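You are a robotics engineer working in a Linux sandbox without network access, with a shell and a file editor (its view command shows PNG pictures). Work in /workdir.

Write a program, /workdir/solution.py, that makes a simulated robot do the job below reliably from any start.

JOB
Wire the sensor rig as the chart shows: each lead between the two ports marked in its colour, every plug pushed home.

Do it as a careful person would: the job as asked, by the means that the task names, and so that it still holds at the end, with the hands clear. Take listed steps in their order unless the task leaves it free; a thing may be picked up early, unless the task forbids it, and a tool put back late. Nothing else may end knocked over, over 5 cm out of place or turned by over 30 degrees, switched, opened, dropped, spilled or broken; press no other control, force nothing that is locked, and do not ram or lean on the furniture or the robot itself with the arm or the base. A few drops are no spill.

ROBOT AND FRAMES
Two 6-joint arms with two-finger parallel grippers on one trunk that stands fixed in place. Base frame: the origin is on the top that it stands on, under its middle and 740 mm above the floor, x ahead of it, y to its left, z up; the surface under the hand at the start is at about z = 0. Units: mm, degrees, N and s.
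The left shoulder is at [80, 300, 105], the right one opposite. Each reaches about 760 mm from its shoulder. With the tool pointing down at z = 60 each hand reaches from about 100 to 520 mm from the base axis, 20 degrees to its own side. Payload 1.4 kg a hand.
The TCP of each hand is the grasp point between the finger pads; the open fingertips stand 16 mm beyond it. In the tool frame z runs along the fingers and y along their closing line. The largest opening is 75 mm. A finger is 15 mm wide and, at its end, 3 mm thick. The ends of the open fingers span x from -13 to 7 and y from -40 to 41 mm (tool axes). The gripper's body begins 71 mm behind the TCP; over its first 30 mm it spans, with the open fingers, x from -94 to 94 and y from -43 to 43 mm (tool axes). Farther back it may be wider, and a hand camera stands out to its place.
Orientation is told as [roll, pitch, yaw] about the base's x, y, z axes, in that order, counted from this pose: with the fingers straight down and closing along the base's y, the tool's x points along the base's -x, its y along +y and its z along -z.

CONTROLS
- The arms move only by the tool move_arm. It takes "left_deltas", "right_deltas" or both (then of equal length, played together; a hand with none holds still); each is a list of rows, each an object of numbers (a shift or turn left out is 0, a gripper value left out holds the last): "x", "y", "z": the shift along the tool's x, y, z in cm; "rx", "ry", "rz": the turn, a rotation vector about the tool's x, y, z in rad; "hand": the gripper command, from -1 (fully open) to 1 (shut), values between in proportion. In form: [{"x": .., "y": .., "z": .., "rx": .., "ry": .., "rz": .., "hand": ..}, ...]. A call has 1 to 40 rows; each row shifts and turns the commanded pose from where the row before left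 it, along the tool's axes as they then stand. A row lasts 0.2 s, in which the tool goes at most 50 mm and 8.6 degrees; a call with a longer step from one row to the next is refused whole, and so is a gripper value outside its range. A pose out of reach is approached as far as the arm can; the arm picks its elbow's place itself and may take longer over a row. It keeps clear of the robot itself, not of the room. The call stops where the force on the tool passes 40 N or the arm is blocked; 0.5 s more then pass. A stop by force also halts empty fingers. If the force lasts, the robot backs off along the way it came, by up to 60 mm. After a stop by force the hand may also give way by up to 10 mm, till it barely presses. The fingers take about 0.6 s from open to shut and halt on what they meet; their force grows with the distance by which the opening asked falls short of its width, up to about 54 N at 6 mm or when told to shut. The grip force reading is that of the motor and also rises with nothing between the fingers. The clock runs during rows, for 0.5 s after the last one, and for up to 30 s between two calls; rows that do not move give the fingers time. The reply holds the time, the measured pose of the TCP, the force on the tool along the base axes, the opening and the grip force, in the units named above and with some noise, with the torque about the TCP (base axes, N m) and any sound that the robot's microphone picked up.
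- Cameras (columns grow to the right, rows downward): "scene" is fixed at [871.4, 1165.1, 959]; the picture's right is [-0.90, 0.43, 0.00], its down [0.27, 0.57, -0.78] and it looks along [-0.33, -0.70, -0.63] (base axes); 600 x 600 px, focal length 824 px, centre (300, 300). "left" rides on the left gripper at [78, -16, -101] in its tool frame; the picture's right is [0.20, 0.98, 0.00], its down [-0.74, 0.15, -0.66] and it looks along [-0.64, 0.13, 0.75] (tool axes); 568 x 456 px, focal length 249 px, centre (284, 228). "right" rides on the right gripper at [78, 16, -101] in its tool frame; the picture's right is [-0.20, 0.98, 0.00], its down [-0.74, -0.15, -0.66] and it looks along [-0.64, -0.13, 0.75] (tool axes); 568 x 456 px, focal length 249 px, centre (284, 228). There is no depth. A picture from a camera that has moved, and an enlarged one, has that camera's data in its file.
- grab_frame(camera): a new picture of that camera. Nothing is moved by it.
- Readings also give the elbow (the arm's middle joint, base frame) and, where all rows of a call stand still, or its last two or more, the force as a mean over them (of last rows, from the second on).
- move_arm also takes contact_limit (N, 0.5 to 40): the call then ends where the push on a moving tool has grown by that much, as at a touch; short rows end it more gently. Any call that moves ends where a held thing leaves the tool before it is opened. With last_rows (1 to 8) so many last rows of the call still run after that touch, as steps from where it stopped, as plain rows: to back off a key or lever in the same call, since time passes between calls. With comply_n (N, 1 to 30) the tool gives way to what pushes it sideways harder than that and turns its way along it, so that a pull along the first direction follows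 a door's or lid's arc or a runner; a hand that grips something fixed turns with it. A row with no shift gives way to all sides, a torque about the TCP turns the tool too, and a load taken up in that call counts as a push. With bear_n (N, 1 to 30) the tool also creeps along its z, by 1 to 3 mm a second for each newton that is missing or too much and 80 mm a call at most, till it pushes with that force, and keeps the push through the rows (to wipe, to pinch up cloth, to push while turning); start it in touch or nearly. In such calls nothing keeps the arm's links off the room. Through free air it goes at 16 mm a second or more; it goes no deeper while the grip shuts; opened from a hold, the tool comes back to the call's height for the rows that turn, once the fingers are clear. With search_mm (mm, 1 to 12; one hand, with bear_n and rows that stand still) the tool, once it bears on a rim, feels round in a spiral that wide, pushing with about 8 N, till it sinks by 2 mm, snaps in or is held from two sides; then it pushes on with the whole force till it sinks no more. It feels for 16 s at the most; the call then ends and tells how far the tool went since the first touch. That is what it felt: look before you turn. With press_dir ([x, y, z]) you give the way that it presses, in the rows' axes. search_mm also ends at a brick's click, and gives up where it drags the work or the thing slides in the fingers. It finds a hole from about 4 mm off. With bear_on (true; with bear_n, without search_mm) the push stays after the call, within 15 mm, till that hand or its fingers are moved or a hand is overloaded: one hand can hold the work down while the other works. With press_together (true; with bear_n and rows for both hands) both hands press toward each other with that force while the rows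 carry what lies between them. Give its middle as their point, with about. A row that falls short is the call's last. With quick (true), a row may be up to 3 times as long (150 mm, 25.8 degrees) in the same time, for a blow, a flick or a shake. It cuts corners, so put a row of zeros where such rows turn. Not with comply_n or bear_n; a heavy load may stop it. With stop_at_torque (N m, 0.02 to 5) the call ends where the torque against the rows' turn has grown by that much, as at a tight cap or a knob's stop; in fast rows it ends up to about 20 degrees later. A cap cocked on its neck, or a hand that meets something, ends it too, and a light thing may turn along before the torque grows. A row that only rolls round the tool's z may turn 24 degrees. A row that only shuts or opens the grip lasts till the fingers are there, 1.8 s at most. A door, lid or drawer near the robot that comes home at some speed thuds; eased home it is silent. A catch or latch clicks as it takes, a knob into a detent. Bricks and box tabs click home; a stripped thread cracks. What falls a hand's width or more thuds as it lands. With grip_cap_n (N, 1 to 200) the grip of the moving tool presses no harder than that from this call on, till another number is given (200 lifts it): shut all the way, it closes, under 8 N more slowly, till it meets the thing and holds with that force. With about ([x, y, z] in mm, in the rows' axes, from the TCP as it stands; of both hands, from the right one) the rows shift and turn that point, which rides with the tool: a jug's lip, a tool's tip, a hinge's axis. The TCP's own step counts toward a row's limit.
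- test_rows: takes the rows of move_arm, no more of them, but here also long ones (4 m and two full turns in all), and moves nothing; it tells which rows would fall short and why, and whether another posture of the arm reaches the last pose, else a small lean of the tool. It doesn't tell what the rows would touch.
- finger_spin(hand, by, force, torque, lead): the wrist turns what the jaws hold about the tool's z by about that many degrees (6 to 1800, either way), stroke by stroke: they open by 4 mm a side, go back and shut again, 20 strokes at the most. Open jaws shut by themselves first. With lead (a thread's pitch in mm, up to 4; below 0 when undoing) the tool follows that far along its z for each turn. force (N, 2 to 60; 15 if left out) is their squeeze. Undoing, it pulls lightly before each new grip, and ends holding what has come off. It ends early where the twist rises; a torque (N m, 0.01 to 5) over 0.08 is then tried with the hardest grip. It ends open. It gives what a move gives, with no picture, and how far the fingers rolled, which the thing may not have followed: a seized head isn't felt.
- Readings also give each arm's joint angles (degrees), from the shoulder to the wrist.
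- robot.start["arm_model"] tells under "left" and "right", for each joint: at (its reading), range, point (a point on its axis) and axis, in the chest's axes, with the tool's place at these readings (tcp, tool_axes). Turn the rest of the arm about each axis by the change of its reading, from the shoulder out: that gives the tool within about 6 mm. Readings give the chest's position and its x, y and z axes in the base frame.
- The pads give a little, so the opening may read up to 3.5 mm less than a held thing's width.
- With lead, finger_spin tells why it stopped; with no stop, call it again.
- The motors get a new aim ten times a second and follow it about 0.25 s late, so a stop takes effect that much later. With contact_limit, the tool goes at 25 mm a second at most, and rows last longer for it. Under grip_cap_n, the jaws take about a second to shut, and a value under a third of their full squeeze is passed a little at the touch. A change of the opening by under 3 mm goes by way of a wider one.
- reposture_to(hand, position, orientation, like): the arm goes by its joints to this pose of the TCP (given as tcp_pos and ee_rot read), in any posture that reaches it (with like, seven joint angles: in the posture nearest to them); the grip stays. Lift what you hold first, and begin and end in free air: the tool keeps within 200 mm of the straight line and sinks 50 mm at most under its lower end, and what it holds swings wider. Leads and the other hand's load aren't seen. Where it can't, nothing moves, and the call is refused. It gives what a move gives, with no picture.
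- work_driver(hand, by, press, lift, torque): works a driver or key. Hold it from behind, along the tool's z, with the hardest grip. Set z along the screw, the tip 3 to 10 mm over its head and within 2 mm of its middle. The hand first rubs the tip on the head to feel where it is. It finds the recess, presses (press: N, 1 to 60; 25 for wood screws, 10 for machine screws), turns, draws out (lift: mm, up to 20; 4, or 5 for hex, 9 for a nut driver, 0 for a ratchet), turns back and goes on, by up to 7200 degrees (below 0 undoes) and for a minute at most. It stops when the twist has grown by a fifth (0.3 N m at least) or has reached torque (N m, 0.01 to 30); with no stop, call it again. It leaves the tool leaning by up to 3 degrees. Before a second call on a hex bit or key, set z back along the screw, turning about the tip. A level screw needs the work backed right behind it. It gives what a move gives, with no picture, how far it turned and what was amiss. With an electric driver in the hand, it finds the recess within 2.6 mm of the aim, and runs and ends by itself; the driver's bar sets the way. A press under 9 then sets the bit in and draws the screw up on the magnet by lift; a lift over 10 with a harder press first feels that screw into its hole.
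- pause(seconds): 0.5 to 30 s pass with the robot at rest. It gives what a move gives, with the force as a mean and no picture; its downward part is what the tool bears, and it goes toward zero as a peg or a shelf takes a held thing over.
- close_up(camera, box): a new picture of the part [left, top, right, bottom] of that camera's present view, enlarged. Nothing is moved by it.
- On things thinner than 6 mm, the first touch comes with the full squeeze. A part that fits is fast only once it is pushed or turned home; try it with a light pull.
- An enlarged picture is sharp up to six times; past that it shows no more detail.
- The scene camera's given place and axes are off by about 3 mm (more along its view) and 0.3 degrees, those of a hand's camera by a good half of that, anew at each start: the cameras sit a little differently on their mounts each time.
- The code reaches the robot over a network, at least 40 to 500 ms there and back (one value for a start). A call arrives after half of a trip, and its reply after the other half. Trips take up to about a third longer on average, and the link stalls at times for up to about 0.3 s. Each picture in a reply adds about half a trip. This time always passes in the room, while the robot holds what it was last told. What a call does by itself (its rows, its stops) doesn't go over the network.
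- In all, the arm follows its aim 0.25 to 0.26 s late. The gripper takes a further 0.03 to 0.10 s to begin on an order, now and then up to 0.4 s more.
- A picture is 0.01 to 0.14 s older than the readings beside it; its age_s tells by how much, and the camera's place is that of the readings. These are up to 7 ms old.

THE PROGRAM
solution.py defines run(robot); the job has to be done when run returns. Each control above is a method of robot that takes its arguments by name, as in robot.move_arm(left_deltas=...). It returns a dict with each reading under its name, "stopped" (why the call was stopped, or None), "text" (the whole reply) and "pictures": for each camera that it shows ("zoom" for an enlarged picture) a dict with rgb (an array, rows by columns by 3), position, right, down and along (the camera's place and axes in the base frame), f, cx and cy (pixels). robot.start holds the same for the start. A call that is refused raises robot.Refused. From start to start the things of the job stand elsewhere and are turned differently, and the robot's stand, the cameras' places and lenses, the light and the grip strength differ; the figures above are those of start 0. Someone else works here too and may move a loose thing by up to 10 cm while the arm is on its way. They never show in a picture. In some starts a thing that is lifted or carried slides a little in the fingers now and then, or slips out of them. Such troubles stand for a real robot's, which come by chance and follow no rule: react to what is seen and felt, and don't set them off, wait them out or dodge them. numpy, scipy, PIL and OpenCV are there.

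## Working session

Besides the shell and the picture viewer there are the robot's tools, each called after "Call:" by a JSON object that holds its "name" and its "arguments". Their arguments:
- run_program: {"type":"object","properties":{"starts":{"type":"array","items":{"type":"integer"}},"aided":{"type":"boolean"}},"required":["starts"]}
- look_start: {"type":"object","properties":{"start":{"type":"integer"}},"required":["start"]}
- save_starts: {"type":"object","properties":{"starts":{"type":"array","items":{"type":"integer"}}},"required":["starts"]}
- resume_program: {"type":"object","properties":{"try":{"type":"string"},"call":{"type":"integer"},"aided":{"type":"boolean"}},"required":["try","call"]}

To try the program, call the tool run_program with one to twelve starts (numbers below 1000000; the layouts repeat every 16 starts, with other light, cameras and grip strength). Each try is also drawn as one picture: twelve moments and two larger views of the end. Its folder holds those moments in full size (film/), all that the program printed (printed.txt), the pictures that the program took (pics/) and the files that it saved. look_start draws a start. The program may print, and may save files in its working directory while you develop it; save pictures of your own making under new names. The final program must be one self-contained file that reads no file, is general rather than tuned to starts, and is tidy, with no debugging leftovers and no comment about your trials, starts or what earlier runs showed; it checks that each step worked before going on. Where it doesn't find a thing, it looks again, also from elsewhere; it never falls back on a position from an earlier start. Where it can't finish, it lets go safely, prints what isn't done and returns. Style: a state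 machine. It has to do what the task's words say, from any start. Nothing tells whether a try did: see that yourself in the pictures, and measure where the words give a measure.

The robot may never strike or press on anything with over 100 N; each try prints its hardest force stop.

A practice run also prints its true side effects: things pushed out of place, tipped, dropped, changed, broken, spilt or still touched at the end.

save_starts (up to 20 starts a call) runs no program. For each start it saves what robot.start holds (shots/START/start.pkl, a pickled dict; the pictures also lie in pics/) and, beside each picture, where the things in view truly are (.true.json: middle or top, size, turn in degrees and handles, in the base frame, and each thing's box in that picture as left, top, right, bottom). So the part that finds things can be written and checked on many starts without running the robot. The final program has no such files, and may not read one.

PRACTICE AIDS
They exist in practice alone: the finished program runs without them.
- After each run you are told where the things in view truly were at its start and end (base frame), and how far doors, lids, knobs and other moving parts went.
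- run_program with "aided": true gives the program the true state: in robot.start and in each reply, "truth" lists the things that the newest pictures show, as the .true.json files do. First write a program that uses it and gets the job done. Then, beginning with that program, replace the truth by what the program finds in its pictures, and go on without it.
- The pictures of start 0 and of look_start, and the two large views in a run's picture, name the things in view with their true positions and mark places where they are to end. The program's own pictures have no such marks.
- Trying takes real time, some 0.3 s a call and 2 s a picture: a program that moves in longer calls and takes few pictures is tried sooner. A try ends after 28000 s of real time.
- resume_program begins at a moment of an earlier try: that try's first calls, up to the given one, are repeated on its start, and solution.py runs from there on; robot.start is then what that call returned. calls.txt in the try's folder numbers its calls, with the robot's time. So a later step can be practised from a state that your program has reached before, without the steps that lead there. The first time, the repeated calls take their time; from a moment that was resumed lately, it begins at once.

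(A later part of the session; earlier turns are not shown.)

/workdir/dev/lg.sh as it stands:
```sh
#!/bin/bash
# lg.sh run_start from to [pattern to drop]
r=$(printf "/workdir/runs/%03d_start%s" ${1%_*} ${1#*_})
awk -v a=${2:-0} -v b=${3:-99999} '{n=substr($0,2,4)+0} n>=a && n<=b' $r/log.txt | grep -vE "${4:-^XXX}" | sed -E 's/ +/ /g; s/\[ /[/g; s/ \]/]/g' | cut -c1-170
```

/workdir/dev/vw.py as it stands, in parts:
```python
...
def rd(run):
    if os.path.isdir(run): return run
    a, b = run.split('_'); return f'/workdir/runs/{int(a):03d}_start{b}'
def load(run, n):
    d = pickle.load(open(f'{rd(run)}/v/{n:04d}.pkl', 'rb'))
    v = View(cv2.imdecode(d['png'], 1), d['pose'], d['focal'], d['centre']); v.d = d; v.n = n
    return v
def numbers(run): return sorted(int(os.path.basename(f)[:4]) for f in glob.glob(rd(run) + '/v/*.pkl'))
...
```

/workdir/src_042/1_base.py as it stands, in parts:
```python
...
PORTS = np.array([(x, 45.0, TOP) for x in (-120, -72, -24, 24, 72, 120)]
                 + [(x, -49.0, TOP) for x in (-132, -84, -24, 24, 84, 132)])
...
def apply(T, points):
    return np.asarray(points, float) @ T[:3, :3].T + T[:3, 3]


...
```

Call:
{"name": "run_program", "arguments": {"starts": [26,27,28,13,14,15,20,22,24,25,17,21], "aided": true}}

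```text
start 26: the program ran to its end; ended at 975 s after 619 calls; force stops 0; side effects: none; picture: runs/043_start26/film.png
truly, at the start (base frame, mm): blue lead middle [560.0, 509.0, 3.0]; blue plug middle [478.0, 426.0, 5.0], turned -35.0 degrees; blue plug middle [510.0, 403.0, 5.0], turned -35.0 degrees; yellow lead middle [634.0, 461.0, 3.0]; yellow plug middle [544.0, 381.0, 6.0], turned -39.0 degrees; yellow plug middle [575.0, 356.0, 6.0], turned -39.0 degrees; red lead middle [721.0, 377.0, 3.0]; red plug middle [611.0, 334.0, 6.0], turned -59.0 degrees; red plug middle [632.0, 300.0, 6.0], turned -59.0 degrees; green lead middle [7.0, 42.0, 3.0]; green plug middle [121.0, 99.0, 7.0], turned -72.0 degrees; green plug middle [133.0, 61.0, 7.0], turned -72.0 degrees; purple lead middle [194.0, -105.0, 3.0]; purple plug middle [247.0, 0.0, 5.0], turned -36.0 degrees; purple plug middle [279.0, -24.0, 5.0], turned -36.0 degrees; orange lead middle [305.0, -140.0, 3.0]
truly, at the end (base frame, mm): blue lead middle [388.0, 213.0, 90.0]; blue plug middle [387.0, 145.0, 56.0], turned 136.0 degrees; blue plug middle [431.0, 320.0, 56.0], turned -45.0 degrees; yellow lead middle [387.0, 229.0, 90.0]; yellow plug middle [397.0, 287.0, 53.0], turned -145.0 degrees; yellow plug middle [455.0, 212.0, 53.0], turned -12.0 degrees; red lead middle [370.0, 199.0, 61.0]; red plug middle [355.0, 245.0, 55.0], turned -115.0 degrees; red plug middle [422.0, 179.0, 56.0], turned -55.0 degrees; green lead middle [274.0, 131.0, 67.0]; green plug middle [321.0, 211.0, 45.0], turned -16.0 degrees; green plug middle [354.0, 110.0, 45.0], turned -59.0 degrees; purple lead middle [423.0, 172.0, 87.0]; purple plug middle [282.0, 167.0, 59.0], turned 134.0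 degrees; purple plug middle [490.0, 246.0, 56.0], turned 134.0 degrees; orange lead middle [258.0, 64.0, 130.0]
plugs 12 popped 0 rounds 12 sim 975s real 2260s cpu 120s

start 27: the program ran to its end; ended at 1488 s after 854 calls; force stops 1, the hardest at 40 N; side effects: none; picture: runs/043_start27/film.png
truly, at the start (base frame, mm): blue lead middle [452.0, 424.0, 3.0]; blue plug middle [336.0, 410.0, 5.0], turned -73.0 degrees; blue plug middle [347.0, 371.0, 5.0], turned -73.0 degrees; yellow lead middle [536.0, 377.0, 3.0]; yellow plug middle [445.0, 299.0, 6.0], turned -40.0 degrees; yellow plug middle [476.0, 273.0, 6.0], turned -40.0 degrees; red lead middle [638.0, 251.0, 3.0]; red plug middle [522.0, 228.0, 6.0], turned -69.0 degrees; red plug middle [537.0, 191.0, 6.0], turned -69.0 degrees; green lead middle [-19.0, 58.0, 3.0]; green plug middle [72.0, 148.0, 7.0], turned -54.0 degrees; green plug middle [96.0, 115.0, 7.0], turned -54.0 degrees; purple lead middle [32.0, -129.0, 3.0]; purple plug middle [124.0, -54.0, 5.0], turned -61.0 degrees; purple plug middle [143.0, -89.0, 5.0], turned -61.0 degrees; orange lead middle [104.0, -217.0, 3.0]
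truly, at the end (base frame, mm): blue lead middle [370.0, 150.0, 85.0]; blue plug middle [360.0, 251.0, 56.0], turned -46.0 degrees; blue plug middle [317.0, 74.0, 56.0], turned 137.0 degrees; yellow lead middle [402.0, 218.0, 54.0]; yellow plug middle [327.0, 216.0, 53.0], turned -123.0 degrees; yellow plug middle [384.0, 141.0, 53.0], turned -33.0 degrees; red lead middle [291.0, 137.0, 75.0]; red plug middle [285.0, 174.0, 55.0], turned -145.0 degrees; red plug middle [351.0, 108.0, 55.0], turned -32.0 degrees; green lead middle [242.0, 97.0, 71.0]; green plug middle [283.0, 40.0, 45.0], turned 43.0 degrees; green plug middle [250.0, 140.0, 45.0], turned -37.0 degrees; purple lead middle [348.0, 124.0, 79.0]; purple plug middle [418.0, 175.0, 56.0], turned 134.0 degrees; purple plug middle [209.0, 98.0, 56.0], turned -44.0 degrees; orange lead middle [224.0, 55.0, 84.0]
plugs 12 popped 0 rounds 14 sim 1488s real 3293s cpu 167s

start 28: the program ran to its end; ended at 1691 s after 933 calls; force stops 0; side effects: none; picture: runs/043_start28/film.png
truly, at the start (base frame, mm): blue lead middle [548.0, 538.0, 3.0]; blue plug middle [455.0, 467.0, 5.0], turned -43.0 degrees; blue plug middle [484.0, 439.0, 5.0], turned -43.0 degrees; yellow lead middle [636.0, 447.0, 4.0]; yellow plug middle [538.0, 375.0, 5.0], turned -45.0 degrees; yellow plug middle [568.0, 351.0, 5.0], turned -42.0 degrees; red lead middle [687.0, 408.0, 4.0]; red plug middle [627.0, 307.0, 6.0], turned -24.0 degrees; red plug middle [663.0, 292.0, 6.0], turned -21.0 degrees; green lead middle [4.0, 111.0, 3.0]; green plug middle [127.0, 147.0, 7.0], turned -82.0 degrees; green plug middle [132.0, 107.0, 7.0], turned -82.0 degrees; purple lead middle [112.0, -59.0, 3.0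]; purple plug middle [194.0, 25.0, 5.0], turned -54.0 degrees; purple plug middle [218.0, -7.0, 5.0], turned -54.0 degrees; orange lead middle [180.0, -132.0, 3.0]
truly, at the end (base frame, mm): blue lead middle [452.0, 221.0, 81.0]; blue plug middle [387.0, 144.0, 56.0], turned -44.0 degrees; blue plug middle [431.0, 321.0, 56.0], turned -46.0 degrees; yellow lead middle [435.0, 248.0, 61.0]; yellow plug middle [455.0, 212.0, 53.0], turned 100.0 degrees; yellow plug middle [397.0, 287.0, 53.0], turned -35.0 degrees; red lead middle [412.0, 247.0, 70.0]; red plug middle [354.0, 244.0, 56.0], turned -145.0 degrees; red plug middle [421.0, 177.0, 55.0], turned -54.0 degrees; green lead middle [299.0, 118.0, 67.0]; green plug middle [354.0, 110.0, 45.0], turned -27.0 degrees; green plug middle [321.0, 211.0, 45.0], turned -46.0 degrees; purple lead middle [412.0, 201.0, 94.0]; purple plug middle [488.0, 245.0, 56.0], turned 134.0 degrees; purple plug middle [279.0, 168.0, 56.0], turned -44.0 degrees; orange lead middle [269.0, 122.0, 78.0]
plugs 12 popped 0 rounds 14 sim 1691s real 4190s cpu 160s

start 13: the program ran to its end; ended at 1272 s after 731 calls; force stops 0; side effects: none; picture: runs/043_start13/film.png
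truly, at the start (base frame, mm): blue lead middle [501.0, 535.0, 3.0]; blue plug middle [408.0, 464.0, 5.0], turned -43.0 degrees; blue plug middle [437.0, 436.0, 5.0], turned -43.0 degrees; yellow lead middle [641.0, 487.0, 3.0]; yellow plug middle [556.0, 402.0, 6.0], turned -36.0 degrees; yellow plug middle [588.0, 379.0, 6.0], turned -35.0 degrees; red lead middle [674.0, 298.0, 3.0]; red plug middle [638.0, 186.0, 6.0], turned -8.0 degrees; red plug middle [677.0, 180.0, 6.0], turned -8.0 degrees; green lead middle [14.0, 56.0, 3.0]; green plug middle [99.0, 151.0, 7.0], turned -51.0 degrees; green plug middle [124.0, 120.0, 7.0], turned -50.0 degrees; purple lead middle [114.0, -65.0, 3.0]; purple plug middle [197.0, 19.0, 5.0], turned -54.0 degrees; purple plug middle [220.0, -14.0, 5.0], turned -54.0 degrees; orange lead middle [166.0, -130.0, 3.0]
truly, at the end (base frame, mm): blue lead middle [454.0, 224.0, 81.0]; blue plug middle [388.0, 144.0, 56.0], turned -45.0 degrees; blue plug middle [431.0, 321.0, 56.0], turned -46.0 degrees; yellow lead middle [472.0, 291.0, 67.0]; yellow plug middle [455.0, 212.0, 53.0], turned -78.0 degrees; yellow plug middle [397.0, 287.0, 53.0], turned -24.0 degrees; red lead middle [445.0, 253.0, 58.0]; red plug middle [356.0, 245.0, 56.0], turned -161.0 degrees; red plug middle [422.0, 179.0, 55.0], turned -121.0 degrees; green lead middle [331.0, 108.0, 71.0]; green plug middle [353.0, 110.0, 45.0], turned 18.0 degrees; green plug middle [321.0, 211.0, 45.0], turned -59.0 degrees; purple lead middle [415.0, 204.0, 80.0]; purple plug middle [489.0, 245.0, 56.0], turned 134.0 degrees; purple plug middle [279.0, 168.0, 56.0], turned -44.0 degrees; orange lead middle [298.0, 80.0, 75.0]
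plugs 12 popped 0 rounds 12 sim 1272s real 2803s cpu 144s

start 14: the program ran to its end; ended at 1347 s after 791 calls; force stops 0; side effects: none; picture: runs/043_start14/film.png
truly, at the start (base frame, mm): blue lead middle [399.0, 549.0, 3.0]; blue plug middle [353.0, 441.0, 5.0], turned -14.0 degrees; blue plug middle [391.0, 431.0, 5.0], turned -14.0 degrees; yellow lead middle [643.0, 465.0, 3.0]; yellow plug middle [552.0, 387.0, 6.0], turned -40.0 degrees; yellow plug middle [583.0, 361.0, 6.0], turned -40.0 degrees; red lead middle [694.0, 326.0, 3.0]; red plug middle [632.0, 226.0, 6.0], turned -22.0 degrees; red plug middle [669.0, 211.0, 6.0], turned -22.0 degrees; green lead middle [72.0, 84.0, 3.0]; green plug middle [112.0, 206.0, 7.0], turned -27.0 degrees; green plug middle [148.0, 187.0, 7.0], turned -27.0 degrees; purple lead middle [122.0, -45.0, 3.0]; purple plug middle [195.0, 47.0, 5.0], turned -48.0 degrees; purple plug middle [222.0, 17.0, 5.0], turned -48.0 degrees; orange lead middle [138.0, -132.0, 3.0]
truly, at the end (base frame, mm): blue lead middle [450.0, 222.0, 78.0]; blue plug middle [387.0, 144.0, 56.0], turned -46.0 degrees; blue plug middle [432.0, 321.0, 56.0], turned -47.0 degrees; yellow lead middle [445.0, 306.0, 57.0]; yellow plug middle [455.0, 212.0, 53.0], turned -129.0 degrees; yellow plug middle [397.0, 287.0, 53.0], turned -23.0 degrees; red lead middle [361.0, 147.0, 65.0]; red plug middle [355.0, 245.0, 56.0], turned 77.0 degrees; red plug middle [421.0, 177.0, 57.0], turned -56.0 degrees; green lead middle [367.0, 129.0, 73.0]; green plug middle [353.0, 110.0, 45.0], turned 60.0 degrees; green plug middle [321.0, 211.0, 45.0], turned -57.0 degrees; purple lead middle [415.0, 206.0, 91.0];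 purple plug middle [489.0, 246.0, 56.0], turned 133.0 degrees; purple plug middle [279.0, 168.0, 56.0], turned -44.0 degrees; orange lead middle [254.0, 143.0, 83.0]
plugs 12 popped 0 rounds 12 sim 1346s real 3118s cpu 146s

start 15: the program ran to its end; ended at 1518 s after 753 calls; force stops 0; side effects: none; picture: runs/043_start15/film.png
truly, at the start (base frame, mm): blue lead middle [390.0, 510.0, 3.0]; blue plug middle [318.0, 417.0, 5.0], turned -28.0 degrees; blue plug middle [353.0, 399.0, 5.0], turned -28.0 degrees; yellow lead middle [578.0, 382.0, 3.0]; yellow plug middle [477.0, 317.0, 6.0], turned -48.0 degrees; yellow plug middle [504.0, 287.0, 6.0], turned -48.0 degrees; red lead middle [645.0, 346.0, 3.0]; red plug middle [544.0, 283.0, 6.0], turned -48.0 degrees; red plug middle [571.0, 254.0, 6.0], turned -48.0 degrees; green lead middle [-68.0, 78.0, 3.0]; green plug middle [26.0, 165.0, 7.0], turned -56.0 degrees; green plug middle [48.0, 131.0, 7.0], turned -56.0 degrees; purple lead middle [14.0, -126.0, 3.0]; purple plug middle [108.0, -55.0, 5.0], turned -63.0 degrees; purple plug middle [126.0, -90.0, 5.0], turned -63.0 degrees; orange lead middle [243.0, -290.0, 3.0]
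truly, at the end (base frame, mm): blue lead middle [390.0, 151.0, 87.0]; blue plug middle [317.0, 73.0, 56.0], turned 134.0 degrees; blue plug middle [362.0, 248.0, 58.0], turned -44.0 degrees; yellow lead middle [396.0, 201.0, 62.0]; yellow plug middle [385.0, 142.0, 53.0], turned -74.0 degrees; yellow plug middle [327.0, 216.0, 53.0], turned -39.0 degrees; red lead middle [291.0, 110.0, 82.0]; red plug middle [285.0, 174.0, 56.0], turned -146.0 degrees; red plug middle [351.0, 108.0, 55.0], turned -33.0 degrees; green lead middle [244.0, 44.0, 75.0]; green plug middle [283.0, 40.0, 45.0], turned 3.0 degrees; green plug middle [250.0, 140.0, 45.0], turned -51.0 degrees; purple lead middle [312.0, 179.0, 99.0]; purple plug middle [419.0, 174.0, 56.0], turned -45.0 degrees; purple plug middle [209.0, 98.0, 58.0], turned 135.0 degrees; orange lead middle [224.0, 54.0, 65.0]
plugs 12 popped 0 rounds 13 sim 1518s real 3335s cpu 155s

start 20: the program ran to its end; ended at 1725 s after 1045 calls; force stops 0; side effects: none; picture: runs/043_start20/film.png
truly, at the start (base frame, mm): blue lead middle [643.0, 517.0, 4.0]; blue plug middle [534.0, 474.0, 5.0], turned -58.0 degrees; blue plug middle [551.0, 449.0, 5.0], turned -66.0 degrees; yellow lead middle [627.0, 467.0, 4.0]; yellow plug middle [543.0, 390.0, 6.0], turned 126.0 degrees; yellow plug middle [564.0, 365.0, 6.0], turned 149.0 degrees; red lead middle [697.0, 418.0, 3.0]; red plug middle [644.0, 312.0, 6.0], turned -15.0 degrees; red plug middle [683.0, 302.0, 6.0], turned -16.0 degrees; green lead middle [40.0, -16.0, 3.0]; green plug middle [127.0, 78.0, 7.0], turned -52.0 degrees; green plug middle [152.0, 46.0, 7.0], turned -52.0 degrees; purple lead middle [129.0, -79.0, 3.0];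 purple plug middle [199.0, 16.0, 5.0], turned -46.0 degrees; purple plug middle [227.0, -13.0, 5.0], turned -46.0 degrees; orange lead middle [240.0, -155.0, 3.0]
truly, at the end (base frame, mm): blue lead middle [438.0, 209.0, 74.0]; blue plug middle [431.0, 321.0, 56.0], turned -47.0 degrees; blue plug middle [388.0, 144.0, 56.0], turned -45.0 degrees; yellow lead middle [457.0, 298.0, 56.0]; yellow plug middle [455.0, 212.0, 53.0], turned -146.0 degrees; yellow plug middle [397.0, 287.0, 53.0], turned 165.0 degrees; red lead middle [410.0, 252.0, 87.0]; red plug middle [422.0, 179.0, 56.0], turned -88.0 degrees; red plug middle [355.0, 245.0, 55.0], turned 57.0 degrees; green lead middle [284.0, 120.0, 66.0]; green plug middle [321.0, 211.0, 45.0], turned 3.0 degrees; green plug middle [354.0, 110.0, 45.0], turned -55.0 degrees; purple lead middle [410.0, 193.0, 86.0]; purple plug middle [489.0, 246.0, 56.0], turned 134.0 degrees; purple plug middle [279.0, 168.0, 56.0], turned -43.0 degrees; orange lead middle [295.0, 123.0, 88.0]
plugs 12 popped 0 rounds 18 sim 1725s real 4159s cpu 313s

start 22: the program ran to its end; ended at 1041 s after 644 calls; force stops 0; side effects: none; picture: runs/043_start22/film.png
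truly, at the start (base frame, mm): blue lead middle [395.0, 432.0, 3.0]; blue plug middle [290.0, 378.0, 5.0], turned -53.0 degrees; blue plug middle [314.0, 346.0, 5.0], turned -53.0 degrees; yellow lead middle [565.0, 406.0, 3.0]; yellow plug middle [470.0, 324.0, 6.0], turned -44.0 degrees; yellow plug middle [503.0, 310.0, 6.0], turned -46.0 degrees; red lead middle [624.0, 333.0, 4.0]; red plug middle [546.0, 247.0, 6.0], turned 135.0 degrees; red plug middle [575.0, 231.0, 6.0], turned 162.0 degrees; green lead middle [-40.0, 20.0, 3.0]; green plug middle [44.0, 117.0, 7.0], turned -50.0 degrees; purple lead middle [104.0, -164.0, 4.0]; purple plug middle [166.0, -65.0, 5.0], turned -40.0 degrees; purple plug middle [196.0, -91.0, 5.0], turned -44.0 degrees; orange lead middle [117.0, -217.0, 3.0]; orange plug middle [211.0, -144.0, 6.0], turned -61.0 degrees
truly, at the end (base frame, mm): blue lead middle [388.0, 145.0, 87.0]; blue plug middle [317.0, 73.0, 56.0], turned -45.0 degrees; blue plug middle [360.0, 250.0, 56.0], turned -46.0 degrees; yellow lead middle [399.0, 218.0, 58.0]; yellow plug middle [385.0, 142.0, 53.0], turned -109.0 degrees; yellow plug middle [327.0, 216.0, 53.0], turned -39.0 degrees; red lead middle [359.0, 184.0, 65.0]; red plug middle [284.0, 174.0, 55.0], turned 54.0 degrees; red plug middle [351.0, 109.0, 56.0], turned 146.0 degrees; green lead middle [287.0, 51.0, 70.0]; green plug middle [250.0, 140.0, 45.0], turned -55.0 degrees; green plug middle [283.0, 40.0, 45.0], turned -162.0 degrees; purple lead middle [331.0, 153.0, 81.0]; purple plug middle [419.0, 175.0, 56.0], turned -45.0 degrees; purple plug middle [209.0, 98.0, 58.0], turned -45.0 degrees; orange lead middle [207.0, -11.0, 132.0]
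plugs 12 popped 0 rounds 12 sim 1041s real 2364s cpu 137s

start 24: the program ran to its end; ended at 1258 s after 659 calls; force stops 0; side effects: none; picture: runs/043_start24/film.png
truly, at the start (base frame, mm): blue lead middle [542.0, 431.0, 4.0]; blue plug middle [431.0, 391.0, 5.0], turned -60.0 degrees; blue plug middle [451.0, 357.0, 5.0], turned -59.0 degrees; yellow lead middle [566.0, 382.0, 4.0]; yellow plug middle [473.0, 310.0, 6.0], turned -43.0 degrees; yellow plug middle [498.0, 280.0, 6.0], turned -42.0 degrees; red lead middle [657.0, 275.0, 3.0]; red plug middle [549.0, 229.0, 6.0], turned -57.0 degrees; red plug middle [570.0, 195.0, 6.0], turned -57.0 degrees; green lead middle [-35.0, 55.0, 3.0]; green plug middle [28.0, 166.0, 7.0], turned -39.0 degrees; green plug middle [60.0, 141.0, 7.0], turned -39.0 degrees; purple lead middle [47.0, -132.0, 4.0]; purple plug middle [124.0, -34.0, 5.0], turned -45.0 degrees; purple plug middle [141.0, -76.0, 5.0], turned -42.0 degrees; orange lead middle [54.0, -193.0, 4.0]
truly, at the end (base frame, mm): blue lead middle [396.0, 144.0, 86.0]; blue plug middle [317.0, 73.0, 56.0], turned -45.0 degrees; blue plug middle [361.0, 250.0, 56.0], turned -46.0 degrees; yellow lead middle [420.0, 201.0, 65.0]; yellow plug middle [327.0, 216.0, 53.0], turned -105.0 degrees; yellow plug middle [385.0, 141.0, 53.0], turned -40.0 degrees; red lead middle [288.0, 138.0, 74.0]; red plug middle [285.0, 174.0, 56.0], turned -155.0 degrees; red plug middle [351.0, 108.0, 55.0], turned -36.0 degrees; green lead middle [325.0, 79.0, 96.0]; green plug middle [250.0, 140.0, 45.0], turned -62.0 degrees; green plug middle [283.0, 40.0, 45.0], turned -159.0 degrees; purple lead middle [314.0, 120.0, 97.0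]; purple plug middle [419.0, 176.0, 56.0], turned -47.0 degrees; purple plug middle [208.0, 98.0, 56.0], turned -43.0 degrees; orange lead middle [234.0, 33.0, 109.0]
plugs 12 popped 0 rounds 12 sim 1257s real 2871s cpu 133s

start 25: the program ran to its end; ended at 1238 s after 778 calls; force stops 0; side effects: none; picture: runs/043_start25/film.png
truly, at the start (base frame, mm): blue lead middle [551.0, 544.0, 3.0]; blue plug middle [461.0, 469.0, 5.0], turned -41.0 degrees; blue plug middle [491.0, 443.0, 5.0], turned -41.0 degrees; yellow lead middle [692.0, 438.0, 3.0]; yellow plug middle [575.0, 409.0, 6.0], turned -70.0 degrees; yellow plug middle [592.0, 374.0, 6.0], turned -63.0 degrees; red lead middle [647.0, 333.0, 4.0]; red plug middle [613.0, 218.0, 6.0], turned -10.0 degrees; red plug middle [651.0, 217.0, 6.0], turned -4.0 degrees; green lead middle [85.0, -49.0, 4.0]; green plug middle [108.0, 77.0, 7.0], turned -19.0 degrees; green plug middle [145.0, 63.0, 7.0], turned -20.0 degrees; purple lead middle [114.0, -99.0, 4.0]; purple plug middle [175.0, 1.0, 5.0], turned -41.0 degrees; purple plug middle [205.0, -25.0, 5.0], turned -41.0 degrees; orange lead middle [198.0, -123.0, 3.0]
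truly, at the end (base frame, mm): blue lead middle [459.0, 218.0, 95.0]; blue plug middle [387.0, 144.0, 56.0], turned -46.0 degrees; blue plug middle [431.0, 321.0, 56.0], turned -46.0 degrees; yellow lead middle [382.0, 190.0, 102.0]; yellow plug middle [397.0, 287.0, 53.0], turned -20.0 degrees; yellow plug middle [455.0, 212.0, 54.0], turned 73.0 degrees; red lead middle [335.0, 223.0, 97.0]; red plug middle [355.0, 245.0, 56.0], turned -146.0 degrees; red plug middle [421.0, 178.0, 56.0], turned -34.0 degrees; green lead middle [289.0, 119.0, 67.0]; green plug middle [321.0, 211.0, 45.0], turned 46.0 degrees; green plug middle [354.0, 110.0, 45.0], turned -45.0 degrees; purple lead middle [393.0, 230.0, 101.0]; purple plug middle [489.0, 245.0, 56.0], turned 134.0 degrees; purple plug middle [279.0, 168.0, 56.0], turned -44.0 degrees; orange lead middle [282.0, 141.0, 92.0]
plugs 12 popped 0 rounds 15 sim 1238s real 2950s cpu 173s

start 17: the program ran to its end; ended at 1426 s after 857 calls; force stops 1, the hardest at 40 N; side effects: none; picture: runs/043_start17/film.png
truly, at the start (base frame, mm): blue lead middle [522.0, 567.0, 3.0]; blue plug middle [433.0, 490.0, 5.0], turned -39.0 degrees; blue plug middle [464.0, 465.0, 5.0], turned -39.0 degrees; yellow lead middle [633.0, 482.0, 3.0]; yellow plug middle [554.0, 392.0, 6.0], turned -32.0 degrees; yellow plug middle [588.0, 371.0, 6.0], turned -32.0 degrees; red lead middle [680.0, 386.0, 3.0]; red plug middle [590.0, 310.0, 6.0], turned -40.0 degrees; red plug middle [620.0, 284.0, 6.0], turned -40.0 degrees; green lead middle [9.0, -6.0, 3.0]; green plug middle [93.0, 91.0, 7.0], turned -50.0 degrees; green plug middle [119.0, 60.0, 7.0], turned -50.0 degrees; purple lead middle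 [89.0, -43.0, 3.0]; purple plug middle [186.0, 32.0, 5.0], turned -57.0 degrees; purple plug middle [195.0, -8.0, 5.0], turned -55.0 degrees; orange lead middle [145.0, -126.0, 3.0]
truly, at the end (base frame, mm): blue lead middle [418.0, 197.0, 80.0]; blue plug middle [386.0, 146.0, 57.0], turned 135.0 degrees; blue plug middle [431.0, 321.0, 56.0], turned -47.0 degrees; yellow lead middle [418.0, 214.0, 68.0]; yellow plug middle [456.0, 212.0, 53.0], turned 49.0 degrees; yellow plug middle [397.0, 287.0, 53.0], turned -38.0 degrees; red lead middle [392.0, 221.0, 68.0]; red plug middle [356.0, 245.0, 56.0], turned -69.0 degrees; red plug middle [421.0, 179.0, 56.0], turned -53.0 degrees; green lead middle [286.0, 117.0, 66.0]; green plug middle [321.0, 211.0, 45.0], turned 2.0 degrees; green plug middle [354.0, 110.0, 45.0], turned -35.0 degrees; purple lead middle [416.0, 188.0, 73.0]; purple plug middle [488.0, 245.0, 56.0], turned 134.0 degrees; purple plug middle [280.0, 168.0, 56.0], turned -44.0 degrees; orange lead middle [283.0, 131.0, 103.0]
plugs 12 popped 0 rounds 12 sim 1426s real 3131s cpu 154s

start 21: the program ran to its end; ended at 1139 s after 653 calls; force stops 0; side effects: none; picture: runs/043_start21/film.png
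truly, at the start (base frame, mm): blue lead middle [518.0, 460.0, 3.0]; blue plug middle [416.0, 402.0, 5.0], turned -51.0 degrees; blue plug middle [442.0, 371.0, 5.0], turned -51.0 degrees; yellow lead middle [579.0, 368.0, 3.0]; yellow plug middle [473.0, 312.0, 6.0], turned -53.0 degrees; yellow plug middle [497.0, 280.0, 6.0], turned -53.0 degrees; red lead middle [634.0, 315.0, 3.0]; red plug middle [531.0, 257.0, 6.0], turned -51.0 degrees; red plug middle [556.0, 226.0, 6.0], turned -51.0 degrees; green lead middle [-22.0, -8.0, 3.0]; green plug middle [33.0, 108.0, 7.0], turned -34.0 degrees; green plug middle [66.0, 85.0, 7.0], turned -34.0 degrees; purple lead middle [85.0, -138.0, 3.0]; purple plug middle [181.0, -70.0, 5.0], turned -64.0 degrees; purple plug middle [198.0, -106.0, 5.0], turned -64.0 degrees; orange lead middle [165.0, -280.0, 3.0]
truly, at the end (base frame, mm): blue lead middle [386.0, 138.0, 82.0]; blue plug middle [316.0, 73.0, 56.0], turned -45.0 degrees; blue plug middle [360.0, 250.0, 56.0], turned -46.0 degrees; yellow lead middle [382.0, 219.0, 56.0]; yellow plug middle [385.0, 142.0, 53.0], turned -123.0 degrees; yellow plug middle [327.0, 217.0, 53.0], turned -54.0 degrees; red lead middle [284.0, 136.0, 72.0]; red plug middle [285.0, 174.0, 55.0], turned -177.0 degrees; red plug middle [351.0, 108.0, 55.0], turned -36.0 degrees; green lead middle [272.0, 30.0, 69.0]; green plug middle [283.0, 40.0, 45.0], turned 15.0 degrees; green plug middle [250.0, 140.0, 45.0], turned -36.0 degrees; purple lead middle [316.0, 162.0, 107.0]; purple plug middle [418.0, 175.0, 56.0], turned -45.0 degrees; purple plug middle [209.0, 98.0, 56.0], turned -44.0 degrees; orange lead middle [215.0, 56.0, 94.0]
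plugs 12 popped 0 rounds 12 sim 1139s real 2369s cpu 127s
```

```bash
cd /workdir && python3 dev/pp.py 43 | head -60; ls runs/043_start26 | head -30; cat runs/043_start26/printed.txt | tail -5; grep -n "heard" runs/043_start26/log.txt
```

```text
start13 r2@18:207p2L1t3u3X1 r8:82p2L1 g9:61 g4@210:98p2L1t2 y7@267:106u2 y1:68 o11@366:197s4p4 o5:93u2 b6:63 b3:61 p10:61 p0@653:96u2 @699:33I1-
start14 r2@18:161p2L1t3u2 r8@114:144s2p3L1 g9:56 g4@243:153s2p5L3t3X1B1 y7:68 y1@378:174s2p3L1t2u3 o5:73 o11@518:142p2L1u2 b6@591:124u3 b3:59 p10:58 p0:67 @767:23I1-
start15 r2:66 r8:70 g9@92:144u3 g4:70 y7:64 y1@223:188s2p5L3t2 o5@315:169u4 o11@387:147p3L2u2 b6:65 b3:66 p10@525:70!1 @559:34I1- b3@585:132s3p3t2X1B1 p0@651:140s3p4L1 @721:35I1-
start17 r2:74p2L1 r8@69:101s2p3L1B2 g4@137:115p2L1u2 g9@196:118u2 y7:73 y1@304:300s7p9L2t2u2 o5:82u2 o11@523:107u2 b6:59 b3@610:211s5p5L1t6X3B5 p10:54 p0:59 @818:29I1-
start20 r2:89p2L1 r8:77p2L1 g4:60 g9:76 y7:66B1 y1:84u2 o5:54 o11@333:103p2L1 b6@399:87u2!1 @448:20I1- r8@470:347s23p22X1B2!1A2- b3:82t2 p10:56 p0@787:107u2 r8:69 r8@889:213s12p12!1A1 r2:63 @1010:28I1-
start21 r2:60 r8@50:116s2p3L1 g9:73p2L1 g4:60 y7:63 y1@230:155s3p4L1 o5:75 o11@375:143s2p4L2u2 b6:69 b3:85s2p2 p10:66 p0:94p2L1 @621:33I1-
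start22 r2:52 r8:57 g9:79t3B1 g4:50 y7:58 y1:75s2p2 o5:59 o11:74p2L1 b6:52 b3:52 p10@424:103u3 p0@478:271s3p11L8 @620:19I1-
start24 r2:65 r8@54:102p2L1 g9@101:97s3p3t2B3 g4:63 y1:74 y7:65 o5@263:165s2p4L2t2 o11:93 b6@396:133s2p2t2 b3:68 p10:78 p0@555:166p3L2u2 @626:39I1-
start25 r2:66 r8:69 g4:56 g9@148:96u2 y7:54 y1@233:154s3p4L1t3X1 o5:54 o11@369:128p2L1u2 b6@425:56!1 @464:22I1- y7:86 b3:55 p10:57 p10@621:157s2p2L1X1!1A1 p0:61 @746:25I1-
start26 r2:68p2L1 r8:58 g4:55 g9:63 y1@172:112p2L1t3 y7:71p2L1 o5:66 o11@337:103p2L1u2 b6:55 b3:80p2L1 p10:82t2B1 p0@536:95s2p3L1 @593:21I1-
start27 r2:58 r8:81p2L1 g9:58 g9@131:261s6p12L6t2X1B2!1A1 g4@266:95p2L1 y1:73 y7@364:102p2L1t2 o5:58 o11@467:114p3L2 b6:57 b3@564:281s3p6L3t6X2 p10:57 p0@777:120u3 @832:22I1-
start28 r2:87p2L1 r8:78p2L1 g9:55 g4@158:108u2 y1:66 y7:61 o5@301:707p4L3t4u19 o5@603:96!1A1 o11:92u2 b6:58 b3:78t2 p10:56 p0:79 @898:27I1-
{'prepare': (12, 104), 'find_rig': (12, 31), 'calibrate': (12, 287), 'study_chart': (12, 73), 'choose': (180, 0), 'search': (231, 951), 'pick': (300, 4096), 'turn': (188, 4414), 'line_up': (212, 906), 'touch': (206, 1503), 'push': (206, 2119), 'lost': (12, 6), 'lay_down': (73, 624), 'release': (152, 379), 'inspect': (15, 408), 'finish': (12, 63), 'report': (12, 0), 'back_off': (19, 66), 'pop': (8, 0), 'put_aside': (6, 0), 'hoist': (5, 85)}
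calls.txt
film
film.png
film_0064.jpg
film_0103.jpg
film_0138.jpg
film_0173.jpg
film_0253.jpg
film_0299.jpg
film_0338.jpg
film_0392.jpg
film_0432.jpg
film_0479.jpg
film_0537.jpg
film_0594.jpg
film_0618.jpg
log.txt
moves.pkl
pics
printed.txt
solution.py
st
start.pkl
v
plugs 12 popped 0 rounds 12 sim 975s real 2260s cpu 120s
102:[  61  104.8]   heard snap
159:[ 100  162.9]   heard snap
213:[ 135  217.4]   heard snap
266:[ 170  280.8]   heard snap
379:[ 250  392.6]   heard snap
448:[ 296  463.5]   heard snap
506:[ 335  529.8]   heard snap
589:[ 389  633.0]   heard snap
648:[ 429  688.5]   heard snap
718:[ 476  769.0]   heard snap
797:[ 534  850.9]   heard snap
882:[ 591  946.1]   heard snap
```

View /workdir/runs/043_start26/film.png

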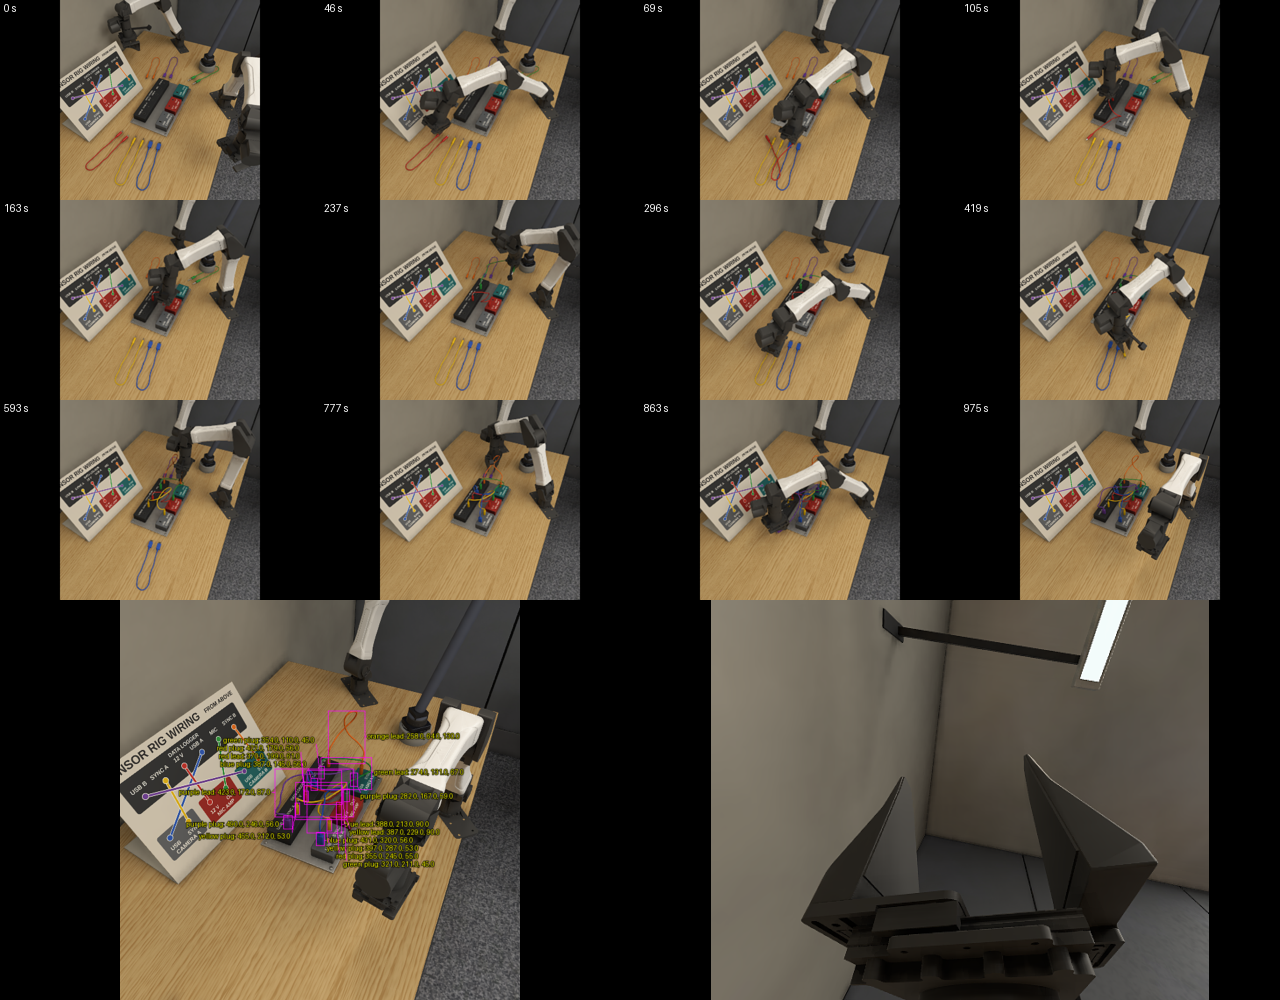

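```bash
cd /workdir/dev && cat > seat.py <<'E'
"""true pose of seated plugs over time: seat.py run_start colour"""
from vw import *
key,colour=sys.argv[1:3]; last=None
for n in numbers(key):
    d=pickle.load(open(f'{rd(key)}/v/{n:04d}.pkl','rb')); t=d['truth']
    if not t: continue
    t=t['things'] if isinstance(t,dict) else t
    out=[]
    for x in t:
        if x['name']==colour+' plug' and 'centre' in x:
            c=apply(d['base'],x['centre']); p=int(np.argmin(np.linalg.norm(PORTS-c,axis=1)))
            if p in d['standing'] and d['standing'][p]==colour: out.append((p,x['centre'],x.get('tilt'),x.get('size')))
    out.sort()
    if out and out!=last: print(n,d['colour'],d['port'],out); last=out
E
python3 seat.py 43_26 purple; echo; python3 seat.py 43_15 blue; echo;  python3 seat.py 43_15 purple; echo; python3 seat.py 43_22 purple; grep "stands" ../runs/043_start26/log.txt | tail -16
```

```text
537 purple 10 [(10, [278.0, 167.0, 57.0], 3, [17.0, 10.0, 49.0])]
561 purple 0 [(10, [278.0, 167.0, 57.0], 2, [17.0, 10.0, 49.0])]
566 purple 0 [(10, [278.0, 168.0, 57.0], 2, [17.0, 10.0, 49.0])]
583 purple 0 [(10, [279.0, 170.0, 59.0], 5, [17.0, 10.0, 49.0])]
585 purple 0 [(10, [282.0, 168.0, 59.0], 9, [17.0, 10.0, 49.0])]
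594 purple 0 [(0, [490.0, 246.0, 56.0], 2, [17.0, 10.0, 49.0]), (10, [282.0, 167.0, 59.0], 9, [17.0, 10.0, 49.0])]

491 blue 6 [(6, [334.0, 395.0, 5.0], 90, [17.0, 10.0, 49.0]), (6, [360.0, 250.0, 56.0], 3, [17.0, 10.0, 49.0])]
499 blue 3 [(6, [332.0, 395.0, 36.0], 91, [17.0, 10.0, 49.0]), (6, [360.0, 250.0, 56.0], 3, [17.0, 10.0, 49.0])]
517 blue 3 [(6, [361.0, 250.0, 56.0], 2, [17.0, 10.0, 49.0])]
526 blue 3 [(3, [317.0, 73.0, 56.0], 1, [17.0, 10.0, 49.0]), (6, [361.0, 250.0, 56.0], 2, [17.0, 10.0, 49.0])]
551 purple 10 [(3, [323.0, 76.0, 58.0], 18, [17.0, 10.0, 49.0]), (6, [361.0, 249.0, 56.0], 2, [17.0, 10.0, 49.0])]
553 purple 10 [(6, [361.0, 246.0, 57.0], 12, [17.0, 10.0, 49.0])]
602 blue 3 [(6, [362.0, 246.0, 57.0], 11, [17.0, 10.0, 49.0])]
618 blue 3 [(6, [362.0, 247.0, 57.0], 11, [17.0, 10.0, 49.0]), (6, [442.0, 327.0, 6.0], 90, [17.0, 10.0, 49.0])]
626 blue 3 [(6, [362.0, 247.0, 57.0], 11, [17.0, 10.0, 49.0]), (6, [439.0, 326.0, 36.0], 92, [17.0, 10.0, 49.0])]
641 blue 3 [(6, [362.0, 247.0, 58.0], 10, [17.0, 10.0, 49.0])]
652 blue 3 [(3, [316.0, 73.0, 56.0], 3, [17.0, 10.0, 49.0]), (6, [362.0, 247.0, 58.0], 10, [17.0, 10.0, 49.0])]
675 purple 0 [(3, [316.0, 73.0, 56.0], 2, [17.0, 10.0, 49.0]), (6, [362.0, 247.0, 58.0], 10, [17.0, 10.0, 49.0])]
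685 purple 0 [(3, [316.0, 73.0, 56.0], 2, [17.0, 10.0, 49.0]), (6, [360.0, 249.0, 58.0], 4, [17.0, 10.0, 49.0])]
693 purple 0 [(3, [316.0, 73.0, 56.0], 2, [17.0, 10.0, 49.0]), (6, [362.0, 247.0, 58.0], 9, [17.0, 10.0, 49.0])]
711 purple 0 [(3, [317.0, 73.0, 56.0], 2, [17.0, 10.0, 49.0]), (6, [362.0, 248.0, 58.0], 8, [17.0, 10.0, 49.0])]

560 purple 10 [(10, [207.0, 97.0, 56.0], 2, [17.0, 10.0, 49.0])]
618 blue 3 [(10, [208.0, 98.0, 56.0], 1, [17.0, 10.0, 49.0])]
711 purple 0 [(10, [209.0, 98.0, 56.0], 3, [17.0, 10.0, 49.0])]
713 purple 0 [(10, [210.0, 98.0, 58.0], 5, [17.0, 10.0, 49.0])]
722 purple 0 [(0, [419.0, 174.0, 56.0], 3, [17.0, 10.0, 49.0]), (10, [209.0, 98.0, 58.0], 4, [17.0, 10.0, 49.0])]

479 purple 10 [(10, [209.0, 98.0, 56.0], 4, [17.0, 10.0, 49.0])]
493 purple 0 [(10, [209.0, 98.0, 56.0], 3, [17.0, 10.0, 49.0])]
515 purple 0 [(10, [208.0, 98.0, 56.0], 2, [17.0, 10.0, 49.0])]
526 purple 0 [(10, [209.0, 98.0, 56.0], 2, [17.0, 10.0, 49.0])]
538 purple 0 [(10, [208.0, 98.0, 56.0], 1, [17.0, 10.0, 49.0])]
610 purple 0 [(10, [209.0, 99.0, 57.0], 4, [17.0, 10.0, 49.0])]
612 purple 0 [(10, [210.0, 98.0, 58.0], 5, [17.0, 10.0, 49.0])]
621 purple 0 [(0, [419.0, 175.0, 56.0], 2, [17.0, 10.0, 49.0]), (10, [209.0, 98.0, 58.0], 4, [17.0, 10.0, 49.0])]
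[ 599  952.0]   stands v599 port 9 q 0.92 [-0.1 -0.2 -0.3]
[ 600  952.0]   stands v600 port 1 q 0.89 [-0.1 -0.1 -0. ]
[ 601  952.0]   stands v601 port 7 q 0.94 [-0.1 -0.2 -0.2]
[ 602  952.0]   stands v602 port 5 q 0.78 [-0.1 -0.  -0.2]
[ 603  952.0]   stands v603 port 11 q 0.95 [-0.1 -0.2 -0.4]
[ 604  952.0]   stands v604 port 6 q 0.94 [-0.3  0.4  2.2]
[ 605  952.0]   stands v605 port 3 q 0.48 [ 0.3 -0.5  8.6]
[ 606  952.0]   stands v606 port 10 q 0.13 [-0.4  1.3  2.8]
[ 607  952.0]   stands v607 port 0 q 0.75 [-0.4  0.4  0.7]
[ 609  961.3]   stands v609 port 8 q 0.19 [-0.7 -0.5 -0.1]
[ 610  961.3]   stands v610 port 3 q 0.57 [-1.  -0.1 -0.3]
[ 611  961.3]   stands v611 port 10 q 0.42 [-1.1 -0.6  7.3]
[ 613  965.1]   stands v613 port 8 q 0.20 [-1.3  0.1 -1.5]
[ 614  965.1]   stands v614 port 10 q 0.14 [-2.1  1.2  4.2]
[ 616  969.5]   stands v616 port 8 q 0.24 [0.2 0.7 0.7]
[ 617  969.5]   stands v617 port 10 q 0.61 [1.1 1.4 7.9]
```

```bash
cd /workdir/dev && python3 - <<'E'
import cv2,glob,numpy as np
ims=[]
for s in (26,15,22):
    fs=sorted(glob.glob(f'/workdir/runs/043_start{s}/film_*.jpg'))
    for f in (fs[-1],):
        im=cv2.imread(f); im=im[130:470,130:470]; im=cv2.resize(im,None,fx=1.8,fy=1.8,interpolation=cv2.INTER_CUBIC); im=np.clip(255*(im/255.)**0.7,0,255).astype(np.uint8); cv2.putText(im,f[-26:],(4,14),0,0.5,(0,255,255),1); ims.append(im)
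cv2.imwrite('/workdir/v/a.png',np.hstack(ims))
E
./lg.sh 43_26 536 594 'drift' | cut -c1-190 | grep -v "grip\|LEAN" | tail -32
```

```text
[561 894.9] loose v561 q 0.94 [-122.7 -195.2 4.9] az -123 el -1 roll -1 (0.2s) T dz -1.1 dxy [-2. 4.] tilt 88.7/87
[561 894.9] grasp ('[-118. -187.8 15.1] az -123 el 4 roll 0', 33.0, 0, True) (0.3s)
[562 897.2] move [-118. -187.8 15.1] az -123 el 4 roll 0 err [-2. 1.2 1.] 0.7deg o 32.80 
[563 898.0] move [-118. -187.8 15.1] az -123 el 4 roll 0 err [-1.4 1.1 0.5] 0.7deg o 32.80 
[565 900.3] move [-118. -187.8 50.1] az -123 el 4 roll 0 err [2.5 0.3 -3.] 0.4deg o 15.70 tip [-133.1 -215.3 35.8]
[566 900.3] held v566 q 1.00 phi 85>85.9 c [6.3 -0.2 14.] tip [30.3 -0.2 15.7] o 15.70 (0.7s) sc 46 T dz -3.4 dxy [-1. 7.] tilt 90.0/88
[566 900.3] STATE turn purple 0
[566 900.3] stroke ((-153, -66, 0), 9, 35, '[-183. -73.5 41.6] az 20 el -24 roll -0') (0.8s)
[567 907.3] move [-244.1 -95.6 70.8] az 20 el -24 roll -0 err [6.7 1.7 -1.9] 2.1deg o 15.80 tip [-216.5 -87.1 42.9]
[568 908.9] move [-183. -73.4 41.5] az 20 el -24 roll -0 err [0.9 0. -2.6] 0.3deg o 15.80 tip [-162.1 -66. 12.4]
[569 909.7] move [-183. -73.4 41.5] az 20 el -24 roll -0 err [0.9 -0.5 -2.1] 0.4deg o 15.80 tip [-162. -66.6 12.9]
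[582 925.0] move [-197.8 -64.7 73.1] az 20 el 8 roll -1 err [2.3 -0.4 2.8] 0.3deg o 16.00 tip [-184.1 -60.5 40.8]
[583 925.0] held v583 q 1.00 phi 20>27.8 c [-9.9 0.5 27.5] tip [1.3 0.5 48.7] o 16.00 (0.8s) sc 51 T dz -6.9 dxy [-3. 4.] tilt 36.1/33
[583 925.0] alt v583 q 1.00 phi 58>73.0 c [-11.9 0.1 30.] tip [11.1 0.1 37.] o 16.00 (0.6s) sc 41 T dz -10.0 dxy [-5. 4.] tilt 81.3/33
[583 925.0] STATE line_up purple 0
[584 929.8] move [-98.4 45.6 99.6] az 0 el -28 roll -0 err [2.1 -0.6 -2.9] 0.3deg o 16.00 tip [-118.1 44.4 53.1]
[585 929.8] held v585 q 0.75 phi 28>27.1 c [-9.3 0.1 26.5] tip [1.6 0.1 47.9] o 16.00 (0.8s) sc 48 T dz -2.7 dxy [-7. 5.] tilt 0.9/3
[585 929.8] port [([0.0, 3.5], 0.5)]
[585 929.8] STATE touch purple 0
[586 932.8] move [-109.7 45.2 75.4] az 0 el -27 roll -0 err [0.4 0.3 4.5] 0.7deg o 16.00 tip [-130.1 45.4 36.7]
[587 934.2] move [-103.1 44.7 84.8] az 0 el -27 roll -0 err [-1. 1.4 -2.5] 0.5deg o 16.00 tip [-121.1 46.2 41.5]
[588 935.0] move [-103.1 44.7 84.8] az 0 el -27 roll -0 err [-0.2 1. -1.2] 0.4deg o 16.00 tip [-120.3 45.9 42.8]
[589 935.8] move [-103.1 44.7 84.8] az 0 el -27 roll -0 err [0.1 0.9 -0.3] 0.5deg o 16.00 tip [-120.1 45.9 43.8]
[590 936.6] move [-103.1 44.7 84.8] az 0 el -27 roll -0 err [-0.4 -1.3 -0.3] 0.4deg o 16.00 tip [-120.6 43.6 43.7]
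[590 936.6] STATE push purple 0
[591 946.1] heard snap
[591 946.1] STOPPED row 1: it sank and bears again, or is held from two sides
[591 946.1] seek (24.0, 5.0) True tip [-1.9 -0. -8.9]
[591 946.1] STATE release purple 0
[593 948.3] move [-104.4 44.4 141.7] az -1 el -28 roll 0 err [0.8 -0.1 -2.9] 0.2deg o 29.90 tip [-121. 44.8 98.2]
[593 948.3] STATE choose purple 0
[594 948.3] STATE inspect purple 0
```

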